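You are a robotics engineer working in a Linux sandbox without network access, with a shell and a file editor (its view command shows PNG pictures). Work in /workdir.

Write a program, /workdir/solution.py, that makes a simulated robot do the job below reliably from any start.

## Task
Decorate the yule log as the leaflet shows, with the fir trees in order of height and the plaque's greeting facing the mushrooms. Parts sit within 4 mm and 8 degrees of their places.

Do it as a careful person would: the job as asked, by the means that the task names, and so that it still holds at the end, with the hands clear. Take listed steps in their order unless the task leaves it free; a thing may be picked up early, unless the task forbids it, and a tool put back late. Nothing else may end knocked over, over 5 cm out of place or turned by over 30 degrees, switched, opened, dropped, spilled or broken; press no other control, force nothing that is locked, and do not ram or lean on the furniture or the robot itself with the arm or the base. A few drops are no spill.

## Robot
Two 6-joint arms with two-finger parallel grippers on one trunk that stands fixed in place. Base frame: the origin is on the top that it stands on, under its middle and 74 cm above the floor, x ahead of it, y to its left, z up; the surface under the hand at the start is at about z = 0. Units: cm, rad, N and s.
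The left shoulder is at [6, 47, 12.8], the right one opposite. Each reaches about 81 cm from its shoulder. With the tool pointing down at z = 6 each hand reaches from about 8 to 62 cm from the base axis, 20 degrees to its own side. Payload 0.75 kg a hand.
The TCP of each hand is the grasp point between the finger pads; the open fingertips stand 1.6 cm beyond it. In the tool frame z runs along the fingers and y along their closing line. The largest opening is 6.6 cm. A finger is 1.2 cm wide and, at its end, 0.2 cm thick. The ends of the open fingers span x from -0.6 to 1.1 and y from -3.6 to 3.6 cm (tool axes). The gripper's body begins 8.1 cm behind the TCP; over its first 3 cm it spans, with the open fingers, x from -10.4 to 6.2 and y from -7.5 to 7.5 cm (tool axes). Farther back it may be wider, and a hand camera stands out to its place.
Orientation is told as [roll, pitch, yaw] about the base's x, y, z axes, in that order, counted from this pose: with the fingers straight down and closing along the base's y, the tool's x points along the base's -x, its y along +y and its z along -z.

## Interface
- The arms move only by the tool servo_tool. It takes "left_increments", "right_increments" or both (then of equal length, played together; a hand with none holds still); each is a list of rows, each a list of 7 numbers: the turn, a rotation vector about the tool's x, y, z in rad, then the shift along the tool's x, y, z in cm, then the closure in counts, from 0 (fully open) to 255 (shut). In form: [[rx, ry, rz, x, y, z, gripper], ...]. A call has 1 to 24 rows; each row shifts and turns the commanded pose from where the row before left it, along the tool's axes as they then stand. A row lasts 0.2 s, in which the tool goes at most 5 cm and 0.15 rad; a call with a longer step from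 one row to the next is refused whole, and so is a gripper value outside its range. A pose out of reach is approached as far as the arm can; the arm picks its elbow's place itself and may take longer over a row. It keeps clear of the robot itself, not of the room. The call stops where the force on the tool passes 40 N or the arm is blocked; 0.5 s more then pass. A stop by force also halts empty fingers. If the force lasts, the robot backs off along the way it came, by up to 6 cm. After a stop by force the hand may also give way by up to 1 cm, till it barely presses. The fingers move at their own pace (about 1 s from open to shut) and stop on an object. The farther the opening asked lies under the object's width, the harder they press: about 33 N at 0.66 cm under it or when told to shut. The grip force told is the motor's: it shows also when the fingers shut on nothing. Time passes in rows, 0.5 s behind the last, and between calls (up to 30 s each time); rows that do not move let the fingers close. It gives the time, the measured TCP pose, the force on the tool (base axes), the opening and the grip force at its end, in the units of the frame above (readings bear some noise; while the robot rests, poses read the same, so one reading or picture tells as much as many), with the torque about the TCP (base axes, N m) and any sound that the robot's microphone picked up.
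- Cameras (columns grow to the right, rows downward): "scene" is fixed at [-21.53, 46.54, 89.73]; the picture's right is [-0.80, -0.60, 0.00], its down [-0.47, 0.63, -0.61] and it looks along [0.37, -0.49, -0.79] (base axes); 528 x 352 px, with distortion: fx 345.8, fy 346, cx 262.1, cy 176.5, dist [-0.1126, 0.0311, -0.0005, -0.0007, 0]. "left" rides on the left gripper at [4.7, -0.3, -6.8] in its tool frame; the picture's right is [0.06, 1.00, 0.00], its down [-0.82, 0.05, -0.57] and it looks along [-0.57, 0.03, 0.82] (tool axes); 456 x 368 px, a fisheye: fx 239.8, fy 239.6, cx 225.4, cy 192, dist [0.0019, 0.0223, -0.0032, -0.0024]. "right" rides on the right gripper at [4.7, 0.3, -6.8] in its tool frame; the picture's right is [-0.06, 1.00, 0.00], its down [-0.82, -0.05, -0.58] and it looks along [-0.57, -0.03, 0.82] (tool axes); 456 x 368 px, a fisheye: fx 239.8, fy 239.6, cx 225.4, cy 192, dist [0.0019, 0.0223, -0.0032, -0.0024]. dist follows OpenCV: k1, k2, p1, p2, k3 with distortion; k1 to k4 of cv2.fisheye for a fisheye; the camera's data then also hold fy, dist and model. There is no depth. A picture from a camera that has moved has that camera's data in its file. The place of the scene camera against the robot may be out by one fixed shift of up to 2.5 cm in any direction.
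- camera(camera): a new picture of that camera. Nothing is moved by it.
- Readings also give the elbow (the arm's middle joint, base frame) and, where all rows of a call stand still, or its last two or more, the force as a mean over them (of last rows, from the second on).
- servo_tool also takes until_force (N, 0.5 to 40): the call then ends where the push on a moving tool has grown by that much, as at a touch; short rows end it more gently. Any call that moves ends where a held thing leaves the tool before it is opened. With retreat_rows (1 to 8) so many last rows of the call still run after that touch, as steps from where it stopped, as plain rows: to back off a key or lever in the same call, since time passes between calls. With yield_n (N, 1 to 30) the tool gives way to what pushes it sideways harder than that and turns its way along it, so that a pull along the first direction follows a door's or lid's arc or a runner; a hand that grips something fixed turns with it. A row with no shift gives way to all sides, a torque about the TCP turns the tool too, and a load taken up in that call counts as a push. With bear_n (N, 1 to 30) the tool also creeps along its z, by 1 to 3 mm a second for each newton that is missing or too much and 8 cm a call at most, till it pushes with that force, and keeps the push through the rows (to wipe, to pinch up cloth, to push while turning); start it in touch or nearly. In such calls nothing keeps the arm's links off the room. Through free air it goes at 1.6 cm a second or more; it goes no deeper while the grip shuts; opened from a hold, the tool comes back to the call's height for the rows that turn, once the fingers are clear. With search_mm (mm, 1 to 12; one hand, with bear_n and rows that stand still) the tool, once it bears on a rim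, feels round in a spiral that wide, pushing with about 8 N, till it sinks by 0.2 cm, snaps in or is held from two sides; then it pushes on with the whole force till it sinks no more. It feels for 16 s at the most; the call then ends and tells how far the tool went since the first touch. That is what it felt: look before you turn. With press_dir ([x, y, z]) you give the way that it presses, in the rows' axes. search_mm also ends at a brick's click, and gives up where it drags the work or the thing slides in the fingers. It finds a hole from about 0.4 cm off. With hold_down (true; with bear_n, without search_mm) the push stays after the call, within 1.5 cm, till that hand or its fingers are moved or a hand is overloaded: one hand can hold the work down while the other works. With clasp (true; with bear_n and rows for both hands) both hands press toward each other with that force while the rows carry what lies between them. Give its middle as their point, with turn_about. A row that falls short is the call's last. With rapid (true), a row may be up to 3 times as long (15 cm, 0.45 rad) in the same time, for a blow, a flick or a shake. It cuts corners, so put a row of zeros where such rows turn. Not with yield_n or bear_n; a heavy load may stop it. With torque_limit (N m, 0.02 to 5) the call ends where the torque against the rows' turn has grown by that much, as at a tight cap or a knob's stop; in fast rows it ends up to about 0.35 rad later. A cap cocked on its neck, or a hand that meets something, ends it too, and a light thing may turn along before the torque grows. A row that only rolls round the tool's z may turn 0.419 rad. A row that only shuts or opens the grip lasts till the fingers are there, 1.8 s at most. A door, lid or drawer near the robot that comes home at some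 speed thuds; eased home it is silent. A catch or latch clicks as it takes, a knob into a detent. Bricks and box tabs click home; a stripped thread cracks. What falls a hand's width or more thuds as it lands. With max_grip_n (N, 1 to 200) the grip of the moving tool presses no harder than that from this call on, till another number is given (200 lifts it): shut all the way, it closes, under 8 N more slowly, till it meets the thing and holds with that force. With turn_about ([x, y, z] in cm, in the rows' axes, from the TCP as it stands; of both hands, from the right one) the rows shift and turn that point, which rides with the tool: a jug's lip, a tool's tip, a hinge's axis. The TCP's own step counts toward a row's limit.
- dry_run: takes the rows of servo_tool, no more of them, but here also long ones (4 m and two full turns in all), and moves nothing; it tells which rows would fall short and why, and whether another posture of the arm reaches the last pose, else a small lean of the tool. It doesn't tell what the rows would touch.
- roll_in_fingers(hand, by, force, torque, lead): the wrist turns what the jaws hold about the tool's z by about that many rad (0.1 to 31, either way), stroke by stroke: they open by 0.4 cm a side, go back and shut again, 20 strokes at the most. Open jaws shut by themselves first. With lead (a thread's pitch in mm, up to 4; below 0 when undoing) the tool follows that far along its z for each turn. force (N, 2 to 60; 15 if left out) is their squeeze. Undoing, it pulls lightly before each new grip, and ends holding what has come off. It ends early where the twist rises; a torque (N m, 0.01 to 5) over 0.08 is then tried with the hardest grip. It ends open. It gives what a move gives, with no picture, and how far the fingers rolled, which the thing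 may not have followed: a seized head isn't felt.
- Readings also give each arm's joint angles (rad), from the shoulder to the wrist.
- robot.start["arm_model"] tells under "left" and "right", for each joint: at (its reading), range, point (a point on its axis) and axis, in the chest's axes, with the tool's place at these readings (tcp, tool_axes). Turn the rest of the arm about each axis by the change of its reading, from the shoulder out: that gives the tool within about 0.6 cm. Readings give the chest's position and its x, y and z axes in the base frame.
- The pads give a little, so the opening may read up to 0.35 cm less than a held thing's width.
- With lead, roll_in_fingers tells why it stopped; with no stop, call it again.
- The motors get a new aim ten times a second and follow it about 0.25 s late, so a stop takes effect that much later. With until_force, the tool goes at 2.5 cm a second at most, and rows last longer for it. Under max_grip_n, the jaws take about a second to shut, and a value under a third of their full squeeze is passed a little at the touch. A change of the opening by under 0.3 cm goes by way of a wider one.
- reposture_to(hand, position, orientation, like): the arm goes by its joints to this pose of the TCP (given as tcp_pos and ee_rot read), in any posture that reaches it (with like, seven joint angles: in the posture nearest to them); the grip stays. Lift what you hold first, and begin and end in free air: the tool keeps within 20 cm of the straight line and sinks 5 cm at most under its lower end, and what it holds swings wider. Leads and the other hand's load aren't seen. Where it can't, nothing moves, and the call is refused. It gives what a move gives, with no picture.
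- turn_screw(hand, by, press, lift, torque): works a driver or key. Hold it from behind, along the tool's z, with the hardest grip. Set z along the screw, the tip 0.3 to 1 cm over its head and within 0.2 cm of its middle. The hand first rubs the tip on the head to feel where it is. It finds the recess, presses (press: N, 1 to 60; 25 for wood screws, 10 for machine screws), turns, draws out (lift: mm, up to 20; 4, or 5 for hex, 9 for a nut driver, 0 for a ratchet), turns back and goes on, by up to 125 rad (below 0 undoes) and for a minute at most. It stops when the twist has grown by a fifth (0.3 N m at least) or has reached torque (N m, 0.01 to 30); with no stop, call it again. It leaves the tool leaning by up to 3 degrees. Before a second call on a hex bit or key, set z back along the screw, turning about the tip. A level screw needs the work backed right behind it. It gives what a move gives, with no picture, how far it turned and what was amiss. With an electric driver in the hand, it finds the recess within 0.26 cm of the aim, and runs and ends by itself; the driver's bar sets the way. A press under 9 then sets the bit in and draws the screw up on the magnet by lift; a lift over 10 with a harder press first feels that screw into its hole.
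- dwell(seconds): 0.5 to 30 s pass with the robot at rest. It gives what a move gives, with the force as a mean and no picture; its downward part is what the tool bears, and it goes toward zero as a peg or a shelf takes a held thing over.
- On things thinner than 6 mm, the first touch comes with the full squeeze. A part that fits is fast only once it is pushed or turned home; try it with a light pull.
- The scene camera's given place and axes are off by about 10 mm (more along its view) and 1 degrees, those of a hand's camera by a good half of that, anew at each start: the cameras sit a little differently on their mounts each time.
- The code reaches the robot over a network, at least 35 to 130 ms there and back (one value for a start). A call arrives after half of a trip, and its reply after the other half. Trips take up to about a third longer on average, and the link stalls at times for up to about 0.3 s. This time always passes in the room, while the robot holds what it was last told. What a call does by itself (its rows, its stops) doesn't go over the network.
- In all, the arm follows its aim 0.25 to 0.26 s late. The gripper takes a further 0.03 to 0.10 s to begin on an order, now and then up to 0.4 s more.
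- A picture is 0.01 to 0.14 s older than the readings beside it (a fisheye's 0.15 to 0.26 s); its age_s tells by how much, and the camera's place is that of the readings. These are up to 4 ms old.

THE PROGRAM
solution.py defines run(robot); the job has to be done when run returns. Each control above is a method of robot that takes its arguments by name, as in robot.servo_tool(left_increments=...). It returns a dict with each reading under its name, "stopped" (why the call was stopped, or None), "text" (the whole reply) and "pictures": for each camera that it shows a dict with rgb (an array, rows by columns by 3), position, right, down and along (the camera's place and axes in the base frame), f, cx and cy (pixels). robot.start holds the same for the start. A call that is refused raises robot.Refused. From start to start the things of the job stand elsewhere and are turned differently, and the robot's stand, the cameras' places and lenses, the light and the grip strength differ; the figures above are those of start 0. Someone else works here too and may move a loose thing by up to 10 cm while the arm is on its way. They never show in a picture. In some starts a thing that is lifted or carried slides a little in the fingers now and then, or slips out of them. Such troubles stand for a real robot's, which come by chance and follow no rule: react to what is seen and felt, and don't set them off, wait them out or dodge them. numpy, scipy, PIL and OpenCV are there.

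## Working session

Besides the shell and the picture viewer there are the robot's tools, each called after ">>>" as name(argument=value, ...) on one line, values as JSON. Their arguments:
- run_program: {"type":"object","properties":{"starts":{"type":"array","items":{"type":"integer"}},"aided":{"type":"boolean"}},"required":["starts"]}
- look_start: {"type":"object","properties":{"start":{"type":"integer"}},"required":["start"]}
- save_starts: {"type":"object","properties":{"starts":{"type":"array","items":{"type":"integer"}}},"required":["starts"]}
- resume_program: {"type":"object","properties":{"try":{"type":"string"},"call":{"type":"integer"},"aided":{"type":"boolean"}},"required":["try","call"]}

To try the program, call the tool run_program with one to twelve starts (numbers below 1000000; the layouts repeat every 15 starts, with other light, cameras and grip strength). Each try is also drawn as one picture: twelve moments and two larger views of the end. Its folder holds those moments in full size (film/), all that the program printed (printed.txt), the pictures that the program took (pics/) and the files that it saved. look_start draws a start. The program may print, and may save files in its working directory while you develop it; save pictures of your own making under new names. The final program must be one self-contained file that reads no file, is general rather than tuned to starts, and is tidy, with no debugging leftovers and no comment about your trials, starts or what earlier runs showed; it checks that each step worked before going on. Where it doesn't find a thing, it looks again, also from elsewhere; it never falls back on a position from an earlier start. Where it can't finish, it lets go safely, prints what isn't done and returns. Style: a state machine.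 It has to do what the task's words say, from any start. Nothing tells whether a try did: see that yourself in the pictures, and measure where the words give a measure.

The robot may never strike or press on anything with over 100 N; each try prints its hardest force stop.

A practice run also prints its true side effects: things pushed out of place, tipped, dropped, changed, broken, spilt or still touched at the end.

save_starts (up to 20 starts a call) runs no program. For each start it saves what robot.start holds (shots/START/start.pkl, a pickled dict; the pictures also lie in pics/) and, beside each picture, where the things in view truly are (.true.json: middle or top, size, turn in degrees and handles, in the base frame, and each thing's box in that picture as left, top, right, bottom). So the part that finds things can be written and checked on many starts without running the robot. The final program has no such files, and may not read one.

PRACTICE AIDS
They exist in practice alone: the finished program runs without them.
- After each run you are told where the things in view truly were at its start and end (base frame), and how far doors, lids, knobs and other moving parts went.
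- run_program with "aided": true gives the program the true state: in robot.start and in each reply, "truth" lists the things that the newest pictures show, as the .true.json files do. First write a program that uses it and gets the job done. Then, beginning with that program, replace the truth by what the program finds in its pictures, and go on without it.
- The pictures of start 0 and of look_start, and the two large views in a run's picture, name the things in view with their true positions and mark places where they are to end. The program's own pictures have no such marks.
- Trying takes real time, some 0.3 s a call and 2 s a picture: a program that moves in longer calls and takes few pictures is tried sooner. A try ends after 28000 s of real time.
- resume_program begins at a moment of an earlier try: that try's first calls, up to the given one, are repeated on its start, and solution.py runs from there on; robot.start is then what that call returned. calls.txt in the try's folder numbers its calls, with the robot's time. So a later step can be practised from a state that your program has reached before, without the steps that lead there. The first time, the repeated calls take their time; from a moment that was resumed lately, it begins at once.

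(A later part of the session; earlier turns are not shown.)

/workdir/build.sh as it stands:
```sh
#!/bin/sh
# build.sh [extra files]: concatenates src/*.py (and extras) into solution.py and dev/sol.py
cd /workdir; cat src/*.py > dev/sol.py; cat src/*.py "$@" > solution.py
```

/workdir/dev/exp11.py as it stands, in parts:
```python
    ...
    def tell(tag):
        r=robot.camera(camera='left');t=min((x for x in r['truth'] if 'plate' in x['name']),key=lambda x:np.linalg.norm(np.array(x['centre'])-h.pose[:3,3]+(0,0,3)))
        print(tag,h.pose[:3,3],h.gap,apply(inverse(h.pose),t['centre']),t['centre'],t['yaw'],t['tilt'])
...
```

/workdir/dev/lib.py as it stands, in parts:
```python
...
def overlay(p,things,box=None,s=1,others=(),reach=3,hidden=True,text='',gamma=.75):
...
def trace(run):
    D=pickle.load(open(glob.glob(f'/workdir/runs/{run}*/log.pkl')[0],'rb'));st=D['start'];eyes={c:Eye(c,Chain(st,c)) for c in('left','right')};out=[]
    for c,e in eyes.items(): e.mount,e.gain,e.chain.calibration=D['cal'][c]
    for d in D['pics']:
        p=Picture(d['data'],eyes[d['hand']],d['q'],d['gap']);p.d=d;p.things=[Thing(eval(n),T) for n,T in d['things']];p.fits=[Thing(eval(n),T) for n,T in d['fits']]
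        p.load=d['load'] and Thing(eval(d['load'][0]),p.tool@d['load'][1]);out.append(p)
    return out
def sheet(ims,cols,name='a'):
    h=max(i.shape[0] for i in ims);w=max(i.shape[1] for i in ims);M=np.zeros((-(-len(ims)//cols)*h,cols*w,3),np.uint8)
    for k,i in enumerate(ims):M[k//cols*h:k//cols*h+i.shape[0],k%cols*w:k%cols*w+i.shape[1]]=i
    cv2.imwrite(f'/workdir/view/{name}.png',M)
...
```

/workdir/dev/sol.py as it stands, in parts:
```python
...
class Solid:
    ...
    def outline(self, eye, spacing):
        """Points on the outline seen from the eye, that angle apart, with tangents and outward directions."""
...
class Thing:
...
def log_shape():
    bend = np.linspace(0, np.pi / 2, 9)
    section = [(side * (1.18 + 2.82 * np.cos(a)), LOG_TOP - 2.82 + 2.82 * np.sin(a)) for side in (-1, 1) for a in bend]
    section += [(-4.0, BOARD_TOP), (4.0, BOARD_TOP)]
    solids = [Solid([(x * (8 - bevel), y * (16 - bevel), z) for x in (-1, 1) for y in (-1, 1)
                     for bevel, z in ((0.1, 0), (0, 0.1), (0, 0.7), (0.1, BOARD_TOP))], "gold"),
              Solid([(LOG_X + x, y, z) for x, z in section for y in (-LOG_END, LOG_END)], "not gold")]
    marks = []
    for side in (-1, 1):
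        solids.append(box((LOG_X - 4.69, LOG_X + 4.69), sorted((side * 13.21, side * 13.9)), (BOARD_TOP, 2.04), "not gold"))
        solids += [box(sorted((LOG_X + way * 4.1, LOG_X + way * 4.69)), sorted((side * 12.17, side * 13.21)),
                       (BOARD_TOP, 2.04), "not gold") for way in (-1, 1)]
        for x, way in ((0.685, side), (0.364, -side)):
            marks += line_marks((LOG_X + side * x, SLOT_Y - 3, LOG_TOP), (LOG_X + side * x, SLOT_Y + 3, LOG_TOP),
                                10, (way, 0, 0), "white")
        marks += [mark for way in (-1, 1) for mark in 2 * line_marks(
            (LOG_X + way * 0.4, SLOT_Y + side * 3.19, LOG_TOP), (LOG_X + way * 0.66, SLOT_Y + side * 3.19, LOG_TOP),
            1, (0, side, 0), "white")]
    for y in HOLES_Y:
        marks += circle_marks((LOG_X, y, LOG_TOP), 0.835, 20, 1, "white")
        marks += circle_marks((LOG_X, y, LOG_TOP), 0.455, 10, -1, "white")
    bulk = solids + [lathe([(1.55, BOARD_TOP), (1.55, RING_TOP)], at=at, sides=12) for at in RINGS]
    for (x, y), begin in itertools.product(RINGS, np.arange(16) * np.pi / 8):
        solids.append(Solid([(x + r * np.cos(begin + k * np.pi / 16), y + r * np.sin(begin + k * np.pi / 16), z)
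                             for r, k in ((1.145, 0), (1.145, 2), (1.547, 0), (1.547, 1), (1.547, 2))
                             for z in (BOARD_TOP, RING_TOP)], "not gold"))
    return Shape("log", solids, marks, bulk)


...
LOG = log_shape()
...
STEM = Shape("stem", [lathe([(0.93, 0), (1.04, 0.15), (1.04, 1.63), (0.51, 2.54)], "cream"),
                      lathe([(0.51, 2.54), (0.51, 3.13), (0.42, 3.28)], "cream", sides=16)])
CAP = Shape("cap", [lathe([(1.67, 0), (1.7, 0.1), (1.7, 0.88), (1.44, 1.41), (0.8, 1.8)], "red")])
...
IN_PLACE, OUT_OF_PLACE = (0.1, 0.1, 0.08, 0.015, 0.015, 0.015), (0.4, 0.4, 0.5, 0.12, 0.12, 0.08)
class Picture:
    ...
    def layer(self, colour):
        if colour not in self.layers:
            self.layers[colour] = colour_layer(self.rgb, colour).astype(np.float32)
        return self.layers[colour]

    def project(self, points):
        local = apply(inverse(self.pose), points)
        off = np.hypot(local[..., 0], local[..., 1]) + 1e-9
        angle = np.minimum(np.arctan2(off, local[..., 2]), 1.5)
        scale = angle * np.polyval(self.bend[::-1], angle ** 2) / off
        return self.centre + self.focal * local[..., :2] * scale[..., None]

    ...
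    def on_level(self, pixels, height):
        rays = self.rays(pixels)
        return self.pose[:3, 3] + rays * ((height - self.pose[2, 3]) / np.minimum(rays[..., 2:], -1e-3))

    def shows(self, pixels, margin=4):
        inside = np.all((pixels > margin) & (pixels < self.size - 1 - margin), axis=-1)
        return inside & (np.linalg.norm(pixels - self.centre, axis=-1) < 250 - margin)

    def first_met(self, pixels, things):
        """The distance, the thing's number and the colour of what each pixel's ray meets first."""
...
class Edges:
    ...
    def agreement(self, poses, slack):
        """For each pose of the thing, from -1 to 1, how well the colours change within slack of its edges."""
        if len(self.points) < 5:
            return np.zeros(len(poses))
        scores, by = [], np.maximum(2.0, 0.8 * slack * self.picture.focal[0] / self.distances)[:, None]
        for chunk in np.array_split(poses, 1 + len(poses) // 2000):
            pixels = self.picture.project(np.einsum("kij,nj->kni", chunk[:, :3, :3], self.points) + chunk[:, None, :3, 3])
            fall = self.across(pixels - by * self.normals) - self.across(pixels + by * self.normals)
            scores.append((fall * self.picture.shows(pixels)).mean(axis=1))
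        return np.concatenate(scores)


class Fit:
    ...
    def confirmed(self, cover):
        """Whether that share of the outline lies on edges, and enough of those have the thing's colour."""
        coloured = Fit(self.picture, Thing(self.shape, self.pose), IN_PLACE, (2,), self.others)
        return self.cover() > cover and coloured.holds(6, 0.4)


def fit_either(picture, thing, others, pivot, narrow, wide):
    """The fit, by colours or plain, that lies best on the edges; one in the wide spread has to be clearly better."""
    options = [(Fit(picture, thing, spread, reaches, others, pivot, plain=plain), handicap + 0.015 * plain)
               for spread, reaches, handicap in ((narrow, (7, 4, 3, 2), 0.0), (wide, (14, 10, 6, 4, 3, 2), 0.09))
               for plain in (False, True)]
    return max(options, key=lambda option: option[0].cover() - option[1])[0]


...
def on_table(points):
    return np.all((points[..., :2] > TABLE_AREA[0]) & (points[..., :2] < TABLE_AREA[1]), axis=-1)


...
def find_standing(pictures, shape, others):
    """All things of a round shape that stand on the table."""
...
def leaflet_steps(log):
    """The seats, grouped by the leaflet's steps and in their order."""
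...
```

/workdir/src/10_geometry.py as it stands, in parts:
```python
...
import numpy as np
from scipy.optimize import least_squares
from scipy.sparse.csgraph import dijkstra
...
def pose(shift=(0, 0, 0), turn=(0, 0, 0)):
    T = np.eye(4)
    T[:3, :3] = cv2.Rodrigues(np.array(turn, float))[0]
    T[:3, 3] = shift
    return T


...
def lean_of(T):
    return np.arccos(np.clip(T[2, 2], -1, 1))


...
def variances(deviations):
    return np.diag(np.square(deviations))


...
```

>>> run_program(starts=[0,1], aided=true)

```text
start 0: the program ran to its end; ended at 708 s after 314 calls; force stops 1, the hardest at 56 N; side effects: none; picture: runs/026_start0/film.png
truly, at the start (base frame, cm): chocolate end plate middle [20.1, 35.7, 4.6], turned -55.0 degrees; chocolate end plate middle [23.2, 31.1, 4.6], turned -55.0 degrees; greeting plaque middle [26.4, 26.6, 2.7], turned 35.0 degrees; tall fir tree middle [26.6, -35.3, 4.8], turned 81.0 degrees; medium fir tree middle [25.6, -41.9, 4.3], turned 81.0 degrees; small fir tree middle [27.6, -28.8, 3.9], turned 81.0 degrees; mushroom stem middle [0.4, 20.5, 1.7], turned 91.0 degrees; mushroom cap middle [3.6, -23.5, 0.9], turned 105.0 degrees; mushroom stem middle [11.6, 25.3, 1.7], turned 114.0 degrees; mushroom cap middle [16.9, -22.5, 0.9], turned 101.0 degrees; mushroom stem middle [2.6, 16.5, 1.7], turned 102.0 degrees; mushroom cap middle [2.9, -34.5, 0.9], turned 72.0 degrees; yule log leaflet middle [34.6, -2.1, 14.5], turned -90.0 degrees; yule log middle [16.5, -2.2, 3.8], turned -90.0 degrees; tree block middle [26.6, -35.3, 1.5], turned -99.0 degrees; chocolate rack middle [23.2, 31.1, 0.9], turned -55.0 degrees
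truly, at the end (base frame, cm): chocolate end plate middle [21.3, 33.2, 4.4], turned -55.0 degrees; chocolate end plate middle [23.4, 30.9, 4.6], turned -55.0 degrees; greeting plaque middle [26.4, 26.6, 2.7], turned 35.0 degrees; tall fir tree middle [8.2, -33.3, 1.7], turned 87.0 degrees; medium fir tree middle [1.5, -18.7, 1.6], turned 28.0 degrees; small fir tree middle [22.0, -32.4, 1.5], turned 49.0 degrees; mushroom stem middle [4.8, 19.4, 1.0], turned 17.0 degrees; mushroom cap middle [7.6, -21.9, 0.9], turned 116.0 degrees; mushroom stem middle [10.1, 23.9, 1.0], turned 132.0 degrees; mushroom cap middle [13.7, -20.0, 0.9], turned 96.0 degrees; mushroom stem middle [3.0, 15.8, 1.7], turned 100.0 degrees; mushroom cap middle [2.9, -34.5, 0.9], turned 72.0 degrees; tree block middle [26.5, -35.5, 1.5], turned -98.0 degrees; chocolate rack middle [23.2, 31.1, 0.9], turned -55.0 degrees; yule log leaflet middle [34.6, -2.1, 14.5], turned -90.0 degrees; yule log middle [16.5, -2.2, 3.8], turned -90.0 degrees
fetch right cap ); the commanded pose is now the measured one
fetch right cap the cap is not where it was
The yule log is decorated.

start 1: the program ran to its end; ended at 749 s after 336 calls; force stops 0; side effects: none; picture: runs/026_start1/film.png
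truly, at the start (base frame, cm): chocolate end plate middle [27.1, 35.0, 4.6], turned -76.0 degrees; chocolate end plate middle [28.5, 29.7, 4.6], turned -76.0 degrees; greeting plaque middle [29.8, 24.3, 2.7], turned 14.0 degrees; tall fir tree middle [28.0, -36.1, 4.8], turned 114.0 degrees; medium fir tree middle [30.7, -42.1, 4.3], turned 114.0 degrees; small fir tree middle [25.3, -30.1, 3.9], turned 114.0 degrees; mushroom stem middle [18.8, 32.4, 1.7], turned 119.0 degrees; mushroom cap middle [22.5, -22.3, 0.9], turned 91.0 degrees; mushroom stem middle [0.7, 27.3, 1.7], turned 123.0 degrees; mushroom cap middle [10.8, -23.7, 0.9], turned 91.0 degrees; mushroom stem middle [16.9, 19.1, 1.7], turned 90.0 degrees; mushroom cap middle [11.2, -32.2, 0.9], turned 112.0 degrees; yule log leaflet middle [35.2, -2.6, 14.5], turned -90.0 degrees; yule log middle [16.5, -2.2, 3.8], turned -90.0 degrees; chocolate rack middle [28.5, 29.7, 0.9], turned -76.0 degrees; tree block middle [28.0, -36.1, 1.5], turned -66.0 degrees
truly, at the end (base frame, cm): chocolate end plate middle [27.2, 35.0, 4.6], turned -76.0 degrees; chocolate end plate middle [21.5, 27.7, 1.3], turned -163.0 degrees; greeting plaque middle [29.8, 24.3, 2.7], turned 14.0 degrees; tall fir tree middle [14.2, -38.1, 1.8], turned 110.0 degrees; medium fir tree middle [37.8, -24.9, 1.6], turned 24.0 degrees; small fir tree middle [25.6, -29.7, 3.9], turned 113.0 degrees; mushroom stem middle [15.6, 24.5, 1.0], turned 123.0 degrees; mushroom cap middle [14.1, -23.6, 0.9], turned 99.0 degrees; mushroom stem middle [12.6, 12.5, 1.8], turned -124.0 degrees; mushroom cap middle [11.2, -13.4, 2.1], turned 84.0 degrees; mushroom stem middle [13.3, 22.7, 1.0], turned -31.0 degrees; mushroom cap middle [22.4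, -24.6, 0.9], turned 36.0 degrees; tree block middle [28.3, -35.7, 1.5], turned -66.0 degrees; chocolate rack middle [28.5, 29.7, 0.9], turned -76.0 degrees; yule log leaflet middle [35.2, -2.6, 14.5], turned -90.0 degrees; yule log middle [16.5, -2.2, 3.8], turned -90.0 degrees
The yule log is decorated.
```

```bash
cd /workdir; grep -h "FALL\|!!" runs/026_start*/trace.txt | cut -c1-250
```

```text
FALL right end plate row 1 at [13.61 29.01 10.36] pics 21 24 [('chocolate', [21.3, 33.2, 4.4], -55.0, 47), ('chocolate', [23.4, 30.9, 4.6], -55.0, 6)]
FALL tall fir tree row 4 at [ 21.21 -29.21  12.1 ] pics 27 30 [('tall', [7.6, -33.2, 1.8], 82.0, 109), ('medium', [25.6, -41.9, 4.3], 81.0, 0), ('small', [27.6, -28.8, 3.9], 81.0, 0), ('tree', [26.6, -35.4, 1.5], -99.0, 0)]
  !! ['heard: thud']
FALL medium fir tree row 10 at [ 17.79 -12.9   17.53] pics 33 36 [('tall', [7.6, -33.2, 1.8], 82.0, 109), ('medium', [1.7, -19.3, 1.6], 45.0, 109), ('small', [27.6, -28.9, 3.9], 81.0, 0), ('tree', [26.6, -35.4, 1.5], -99.0, 0)]
FALL small fir tree row 1 at [ 19.01 -23.92  15.92] pics 39 42 [('tall', [7.6, -33.2, 1.8], 82.0, 109), ('medium', [1.7, -19.3, 1.6], 45.0, 109), ('small', [22.0, -32.4, 1.5], 49.0, 109), ('tree', [26.5, -35.5, 1.5], -98.0, 0)]
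FALL middle stem row 3 at [ 5.08 12.92  8.79] pics 45 48 [('mushroom', [4.7, 19.1, 1.0], 15.0, 91), ('mushroom', [11.6, 25.3, 1.7], 114.0, 0), ('mushroom', [2.6, 16.5, 1.7], 102.0, 0)]
  !! ['heard: thud']
FALL left stem row 9 at [12.83 14.83 14.83] pics 51 54 [('mushroom', [4.7, 19.1, 1.0], 15.0, 91), ('mushroom', [10.1, 23.9, 1.0], 132.0, 91), ('mushroom', [2.6, 16.5, 1.7], 102.0, 0)]
FALL right stem row 1 at [ 8.78  4.82 11.73] pics 57 60 [('mushroom', [4.8, 19.4, 1.0], 17.0, 91), ('mushroom', [10.1, 23.9, 1.0], 132.0, 91), ('mushroom', [3.0, 15.8, 1.7], 100.0, 0)]
  !! stopped in row 4 (right hand): the force on the tool passed its limit at 56 N (the readings are from after the stop); the commanded pose is now the measured one
FALL middle cap row 2 at [  8.95 -10.99   7.7 ] pics 65 68 [('mushroom', [7.6, -21.9, 0.9], 116.0, 0), ('mushroom', [13.7, -20.0, 0.9], 96.0, 0), ('mushroom', [2.9, -34.5, 0.9], 72.0, 0)]
FALL right end plate row 12 at [13.45 18.84 16.99] pics 21 24 [('chocolate', [27.2, 35.0, 4.6], -76.0, 0), ('chocolate', [21.9, 27.7, 1.4], -171.0, 74)]
FALL tall fir tree row 5 at [ 22.98 -27.3   12.92] pics 27 30 [('tall', [14.2, -38.1, 1.8], 110.0, 109), ('medium', [30.6, -42.0, 4.3], 114.0, 0), ('small', [25.2, -29.9, 3.9], 114.0, 0), ('tree', [27.9, -36.0, 1.5], -66.0, 0)]
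FALL medium fir tree row 2 at [ 21.02 -27.04  15.25] pics 33 36 [('tall', [14.2, -38.1, 1.8], 110.0, 109), ('medium', [37.8, -24.9, 1.6], 24.0, 109), ('small', [25.3, -30.0, 3.9], 115.0, 0), ('tree', [28.1, -35.9, 1.5], -65.0, 0)]
FALL small fir tree row 2 at [ 18.93 -25.75  15.65] pics 39 42 [('tall', [14.2, -38.1, 1.8], 110.0, 109), ('medium', [37.8, -24.9, 1.6], 24.0, 109), ('small', [25.6, -29.7, 3.9], 113.0, 0), ('tree', [28.3, -35.7, 1.5], -66.0, 0)]
FALL middle stem row 8 at [ 8.46 17.32 13.19] pics 45 48 [('mushroom', [18.8, 32.4, 1.7], 120.0, 0), ('mushroom', [12.6, 12.5, 1.8], -124.0, 91), ('mushroom', [16.9, 19.1, 1.7], 90.0, 0)]
FALL right stem row 6 at [18.36 18.84  8.91] pics 51 54 [('mushroom', [15.6, 24.5, 1.0], 123.0, 91), ('mushroom', [12.6, 12.5, 1.8], -124.0, 91), ('mushroom', [16.9, 19.1, 1.7], 90.0, 0)]
FALL left stem row 2 at [10.92 10.84  5.62] pics 57 60 [('mushroom', [15.6, 24.5, 1.0], 123.0, 91), ('mushroom', [12.6, 12.5, 1.8], -124.0, 91), ('mushroom', [13.3, 22.7, 1.0], -31.0, 111)]
FALL middle cap row 6 at [ 15.83 -18.96   9.37] pics 63 66 [('mushroom', [14.1, -23.6, 0.9], 99.0, 0), ('mushroom', [10.7, -23.7, 0.9], 91.0, 0), ('mushroom', [11.2, -32.2, 0.9], 112.0, 0)]
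FALL right cap row 12 at [ 14.14 -19.07  16.87] pics 69 72 [('mushroom', [14.1, -23.6, 0.9], 99.0, 0), ('mushroom', [10.7, -23.7, 0.9], 91.0, 0), ('mushroom', [22.4, -24.6, 0.9], 36.0, 0)]
FALL left cap row 4 at [10.66  1.7   9.1 ] pics 75 78 [('mushroom', [14.1, -23.6, 0.9], 99.0, 0), ('mushroom', [11.2, -13.4, 2.1], 84.0, 13), ('mushroom', [22.4, -24.6, 0.9], 36.0, 0)]
```

```bash
cd /workdir/dev; cat > d1.py <<'E'
from lib import *
ims=[]
for run in sys.argv[1:]:
    P=trace(run)
    for n,p in enumerate(P):
        if p.d['state']=='fallen' and P[n-1].d['state']!='fallen':
            im=overlay(p,[],text=f"{run[-2:]}/{n} {p.d['seat']}");ims.append(cv2.resize(im[:300],None,fx=.6,fy=.6,interpolation=cv2.INTER_AREA))
sheet(ims,6)
E
python3 d1.py 026_start0 026_start1
```

```text
(no output)
```

View /workdir/view/a.png

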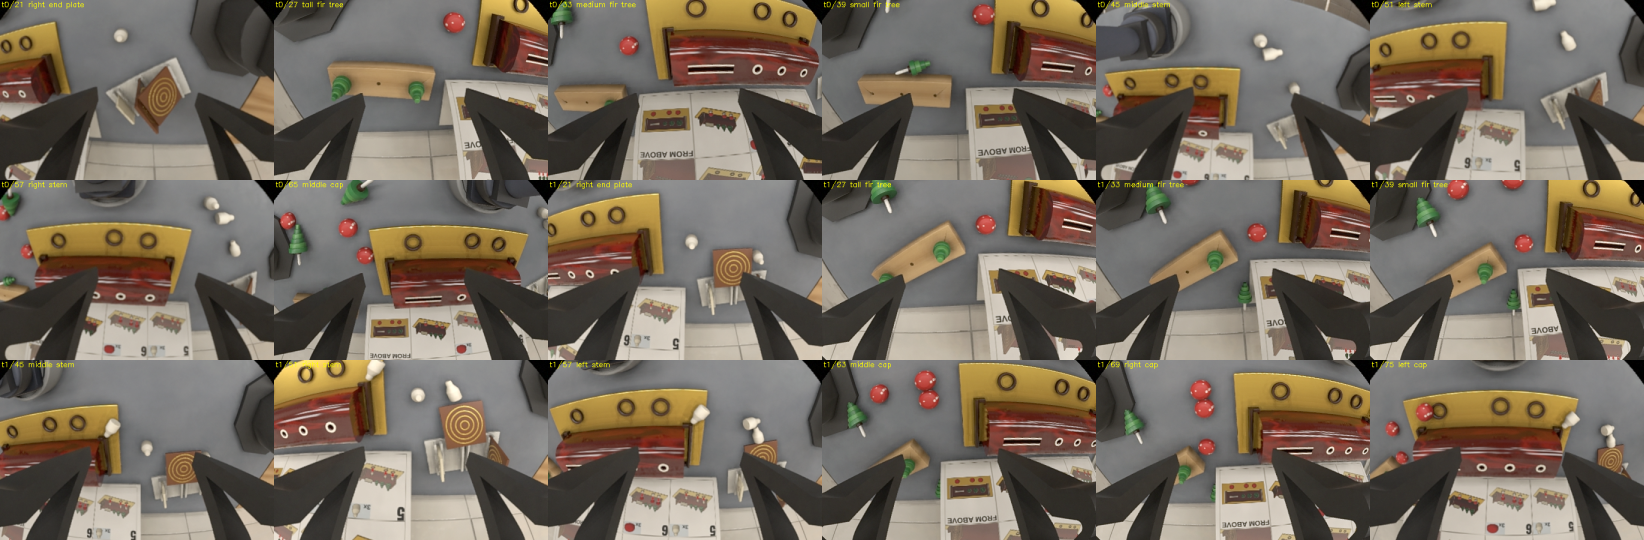

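```bash
cd /workdir; cat > src/37_fallen.py <<'E'


# ---------------------------------------------------------------- finding what has fallen

LOOKS_LIKE = {"brown": ("not gold", "wood"), "red": ("not gold",), "cream": ("pale", "ivory", "peg"), "ivory": ("cream",)}
AT_REST = (0.3, 0.3, 0.3, 0.08, 0.08, 0.08)


class Evidence:
    """What every second pixel of a picture says of a part's being there: from -1 to 1, and 0 where it can't tell."""

    def __init__(self, picture, shape, others):
        self.picture = picture
        pixels = np.stack(np.meshgrid(*(np.arange(0, side, 2) for side in picture.size)), axis=-1)
        depth, owner, colour = (values.reshape(pixels.shape[:2]) for values in
                                picture.first_met(pixels.reshape(-1, 2), [*picture.fingers, *others]))
        alike = np.any([colour == other for other in (None, "any", shape.colour, *LOOKS_LIKE.get(shape.colour, ()))], axis=0)
        beyond = ~picture.shows(pixels) | ((owner < 0) & ~on_table(picture.on_level(pixels, 0)))
        near = np.ones((3, 3), np.uint8)
        self.depth = cv2.erode(depth, near)
        self.says = 2 * cv2.morphologyEx(picture.layer(shape.colour)[::2, ::2], cv2.MORPH_CLOSE, near) - 1
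        self.says[(cv2.dilate(np.uint8(alike & (owner >= 0)), near) > 0) & (self.says > 0) | beyond] = 0

    def patches(self, least):
        """(area, ray) of each patch of the part's colour that covers at least so many square centimetres."""
        mask = cv2.morphologyEx(np.uint8(self.says > 0), cv2.MORPH_OPEN, np.ones((2, 2)))
        _, _, stats, middles = cv2.connectedComponentsWithStats(mask)
        points = self.picture.on_level(2 * middles[1:], 1.5)
        areas = stats[1:, cv2.CC_STAT_AREA] * (2 * np.linalg.norm(points - self.picture.pose[:3, 3], axis=1) / self.picture.focal[0]) ** 2
        return [(area, point) for area, point in zip(areas, points) if area > least]

    def scores(self, corners):
        """For each set of corners, the sum of the evidence within their outline."""
        distance = np.linalg.norm(corners.mean(axis=(0, 1)) - self.picture.pose[:3, 3])
        says = np.where(self.depth < distance, np.maximum(self.says, 0), self.says)
        out = []
        for pixels in np.round(8 * self.picture.project(corners)).astype(np.int32):
            mask = cv2.fillConvexPoly(np.zeros(says.shape, np.uint8), cv2.convexHull(pixels), 1, shift=4)
            out.append(cv2.mean(says, mask)[0] * cv2.countNonZero(mask))
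        return np.array(out) * distance ** 2


def best_outline(evidence, shape, point):
    """The pose near a point, turned in any way, whose outlines take in most of the evidence."""
    corners = np.vstack([solid.corners for solid in shape.solids if solid.colour == shape.colour])
    corners = corners[ConvexHull(corners).vertices]
    corners = corners[::1 + len(corners) // 70]
    middle = (corners.min(axis=0) + corners.max(axis=0)) / 2

    def loss(v):
        turns = Rotation.from_euler("ZXY", v[3:].T).as_matrix()
        points = np.einsum("kij,nj->kni", turns, corners - middle) + v[:3].T[:, None]
        return 1e5 * np.maximum(-points[..., 2].min(axis=1), 0) - sum(view.scores(points) for view in evidence)

    reach = 1.5 + shape.extent
    bounds = [*(point[:2, None] + (-reach, reach)), (0.2, 9), (-np.pi, np.pi), (-np.pi / 2, np.pi / 2), (-np.pi, np.pi)]
    best = differential_evolution(loss, bounds, popsize=14, maxiter=70, tol=1e-3, seed=0, polish=False,
                                  vectorized=True, updating="deferred").x
    return pose(best[:3], Rotation.from_euler("ZXY", best[3:]).as_rotvec()) @ pose(-middle)


def find_fallen(pictures, shape, others):
    """A part that lies or leans in any way, if two of the pictures bear it out; else None."""
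    evidence = [Evidence(picture, shape, others) for picture in pictures]
    tried = []
    for _, point in sorted((patch for view in evidence for patch in view.patches(0.25 * shape.radius ** 2)),
                           key=lambda patch: -patch[0]):
        if len(tried) > 5 or any(np.linalg.norm(point - other) < 2 for other in tried):
            continue
        tried.append(point)
        part = Thing(shape, best_outline(evidence, shape, point))
        pivot, doubt = pose(part.middle), variances(AT_REST)
        for picture in pictures:
            fit = fit_either(picture, part, others, pivot, doubt, doubt)
            if fit.confirmed(0.6):
                part.pose, doubt = fit.pose, fit.doubt + variances(IN_PLACE)
        if sum(fit_either(picture, part, others, pivot, IN_PLACE, IN_PLACE).confirmed(0.7) for picture in pictures) >= 2:
            return part
    return None
E
sed -i 's/^from scipy.optimize import least_squares/from scipy.optimize import differential_evolution, least_squares/' src/10_geometry.py; ./build.sh; cd dev; python3 -c "import scipy;print(scipy.__version__)"; cat > d2.py <<'E'
# offline test of find_fallen on the 'fallen' pictures; earlier fallen parts are taken as found before
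from lib import *
ims=[]
for run in sys.argv[1:]:
    P=trace(run);known=[]
    for n,p in enumerate(P):
        if p.d['state']=='fallen' and P[n-1].d['state']!='fallen':
            pics=[q for q in P[n:n+3] if q.d['state']=='fallen'];name=p.d['seat']
            shape=next(s.shape for st in leaflet_steps(Thing(LOG)) for s in st if s.name==name)
            others=p.things+known;t0=time.time();f=find_fallen(pics,shape,others);dt=time.time()-t0
            std=find_standing(pics,shape,[o for o in others if o.shape is not shape]) if shape in(STEM,CAP) else []
            tr=list({tuple(x['centre']):x for q in pics for x in q.d['truth'] if shape.kind in x['name'] and 'block' not in x['name']}.values())
            near=lambda t:min(tr,key=lambda x:np.linalg.norm(np.array(x['centre'])-t.middle))
            msg=f'{run[-2:]}/{n} {name} {dt:.0f}s '
            if f:
                t=near(f);known.append(f);msg+=f"mid {f.middle} lean {np.degrees(lean_of(f.pose)):.0f} normal {np.degrees(np.arccos(abs(f.pose[2,1]))):.0f} truth {t['centre']} {t['tilt']}"
                q=min(pics,key=lambda q:np.linalg.norm(q.project(f.middle)-(228,110)));ims.append(overlay(q,[f],(f.middle,55,55),2,others=others,text=f'{run[-2:]}/{n}'))
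            else: msg+='NONE '+str([(x['centre'],x['tilt']) for x in tr if x['tilt']>3])
            print(msg,'| standing tilts',[near(s)['tilt'] for s in std],flush=True)
sheet(ims,7)
E
python3 d2.py 026_start0 026_start1
```

```text
1.16.1
t0/21 right end plate 3s mid [21.01 33.06  4.53] lean 92 normal 40 truth [21.3, 33.2, 4.4] 47 | standing tilts []
t0/27 tall fir tree 2s NONE [([7.6, -33.2, 1.8], 109)] | standing tilts []
t0/33 medium fir tree 2s mid [  1.01 -19.25   1.64] lean 111 normal 30 truth [1.7, -19.3, 1.6] 109 | standing tilts []
t0/39 small fir tree 4s mid [ 21.38 -32.33   1.56] lean 113 normal 26 truth [22.0, -32.4, 1.5] 109 | standing tilts []
t0/45 middle stem 5s mid [ 4.33 19.14  1.24] lean 90 normal 12 truth [4.7, 19.1, 1.0] 91 | standing tilts [0, 91]
t0/51 left stem 8s mid [ 9.68 23.94  1.24] lean 84 normal 13 truth [10.1, 23.9, 1.0] 91 | standing tilts [0]
t0/57 right stem 11s NONE [([4.8, 19.4, 1.0], 91), ([10.1, 23.9, 1.0], 91)] | standing tilts [91, 0]
t0/65 middle cap 2s mid [  6.94 -21.96   0.93] lean 2 normal 88 truth [7.6, -21.9, 0.9] 0 | standing tilts [0, 0, 0]
t1/21 right end plate 2s mid [20.76 28.38  1.32] lean 76 normal 14 truth [21.9, 27.7, 1.4] 74 | standing tilts []
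t1/27 tall fir tree 2s mid [ 13.87 -37.84   1.68] lean 109 normal 37 truth [14.2, -38.1, 1.8] 109 | standing tilts []
t1/33 medium fir tree 2s NONE [([14.2, -38.1, 1.8], 109), ([37.8, -24.9, 1.6], 109)] | standing tilts []
t1/39 small fir tree 2s mid [ 25.35 -29.16   3.92] lean 5 normal 86 truth [25.6, -29.7, 3.9] 0 | standing tilts []
t1/45 middle stem 4s mid [11.63 12.88  1.96] lean 85 normal 68 truth [12.6, 12.5, 1.8] 91 | standing tilts [0]
t1/51 right stem 2s mid [14.42 24.84  1.25] lean 91 normal 46 truth [15.6, 24.5, 1.0] 91 | standing tilts [0]
t1/57 left stem 4s mid [12.03 23.18  1.03] lean 112 normal 37 truth [13.3, 22.7, 1.0] 111 | standing tilts [111]
t1/63 middle cap 3s mid [ 13.53 -23.09   0.85] lean 4 normal 87 truth [14.1, -23.6, 0.9] 0 | standing tilts [0, 0]
t1/69 right cap 2s mid [ 21.85 -24.09   0.78] lean 3 normal 89 truth [22.4, -24.6, 0.9] 0 | standing tilts [0, 0]
t1/75 left cap 2s mid [ 10.27 -12.43   1.79] lean 81 normal 9 truth [11.2, -13.4, 2.1] 13 | standing tilts [0, 0]
```

```bash
cd /workdir; ls; ls src dev; wc -l src/* dev/baseline1.py; cat build.sh
```

```text
build.sh
dev
mont.py
pics
runs
shots
solution.py
src
start0
view
dev:
F.pkl
F5.pkl
G_013_start5.pkl
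G_014_start22.pkl
O.pkl
V.pkl
V2.pkl
all.pkl
an1.py
an2.py
an3.py
b1.py
b2.py
b3.py
b4.py
b5.py
ba.py
ba2.py
base0.py
baseline1.py
cal.pkl
col.pkl
d1.py
d2.py
drop.py
ed.py
exp10.py
exp11.py
exp4.py
exp5.py
exp6.py
exp7.py
exp8.py
exp9.py
f1.py
f2.py
f3.py
f4.py
f5.py
f6.py
fing.py
g1.py
geo.py
h1.py
h2.py
h3.py
h4.py
h5.py
h6.py
h7.py
h8.py
held.pkl
ho.pkl
kin.py
lib.py
m1.py
m2.py
m3.py
m4.py
m5.py
m6.py
m7.py
m8.py
m9.py
mast.pkl
mastrule.pkl
mkheld.py
p1.py
p10.py
p11.py
p12.py
p13.py
p2.py
p2h.py
p3.py
p4.py
p5.py
p6.py
p7.py
p8.py
p9.py
reg.py
s1.py
s2.py
s3.py
s4.py
s5.py
s6.py
self.pkl
self2.pkl
show.py
skip.py
sl.py
sol.py
t1.py
t10.py
t11.py
t12.py
t2.py
t20.py
t21.py
t22.py
t23.py
t3.py
t4.py
t5.py
t6.py
t7.py
t8.py
t9.py
trace.py
v1.py
v2.py
v3.py
views.py
wire.py

src:
10_geometry.py
15_shapes.py
20_arm.py
28_colour.py
30_vision.py
35_finding.py
37_fallen.py
40_planning.py
45_hands.py
50_bench.py
60_job.py
    86 src/10_geometry.py
   213 src/15_shapes.py
   232 src/20_arm.py
    31 src/28_colour.py
   281 src/30_vision.py
   190 src/35_finding.py
    79 src/37_fallen.py
   189 src/40_planning.py
   114 src/45_hands.py
   214 src/50_bench.py
   315 src/60_job.py
  1865 dev/baseline1.py
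  3809 total
#!/bin/sh
# build.sh [extra files]: concatenates src/*.py (and extras) into solution.py and dev/sol.py
cd /workdir; cat src/*.py > dev/sol.py; cat src/*.py "$@" > solution.py
```

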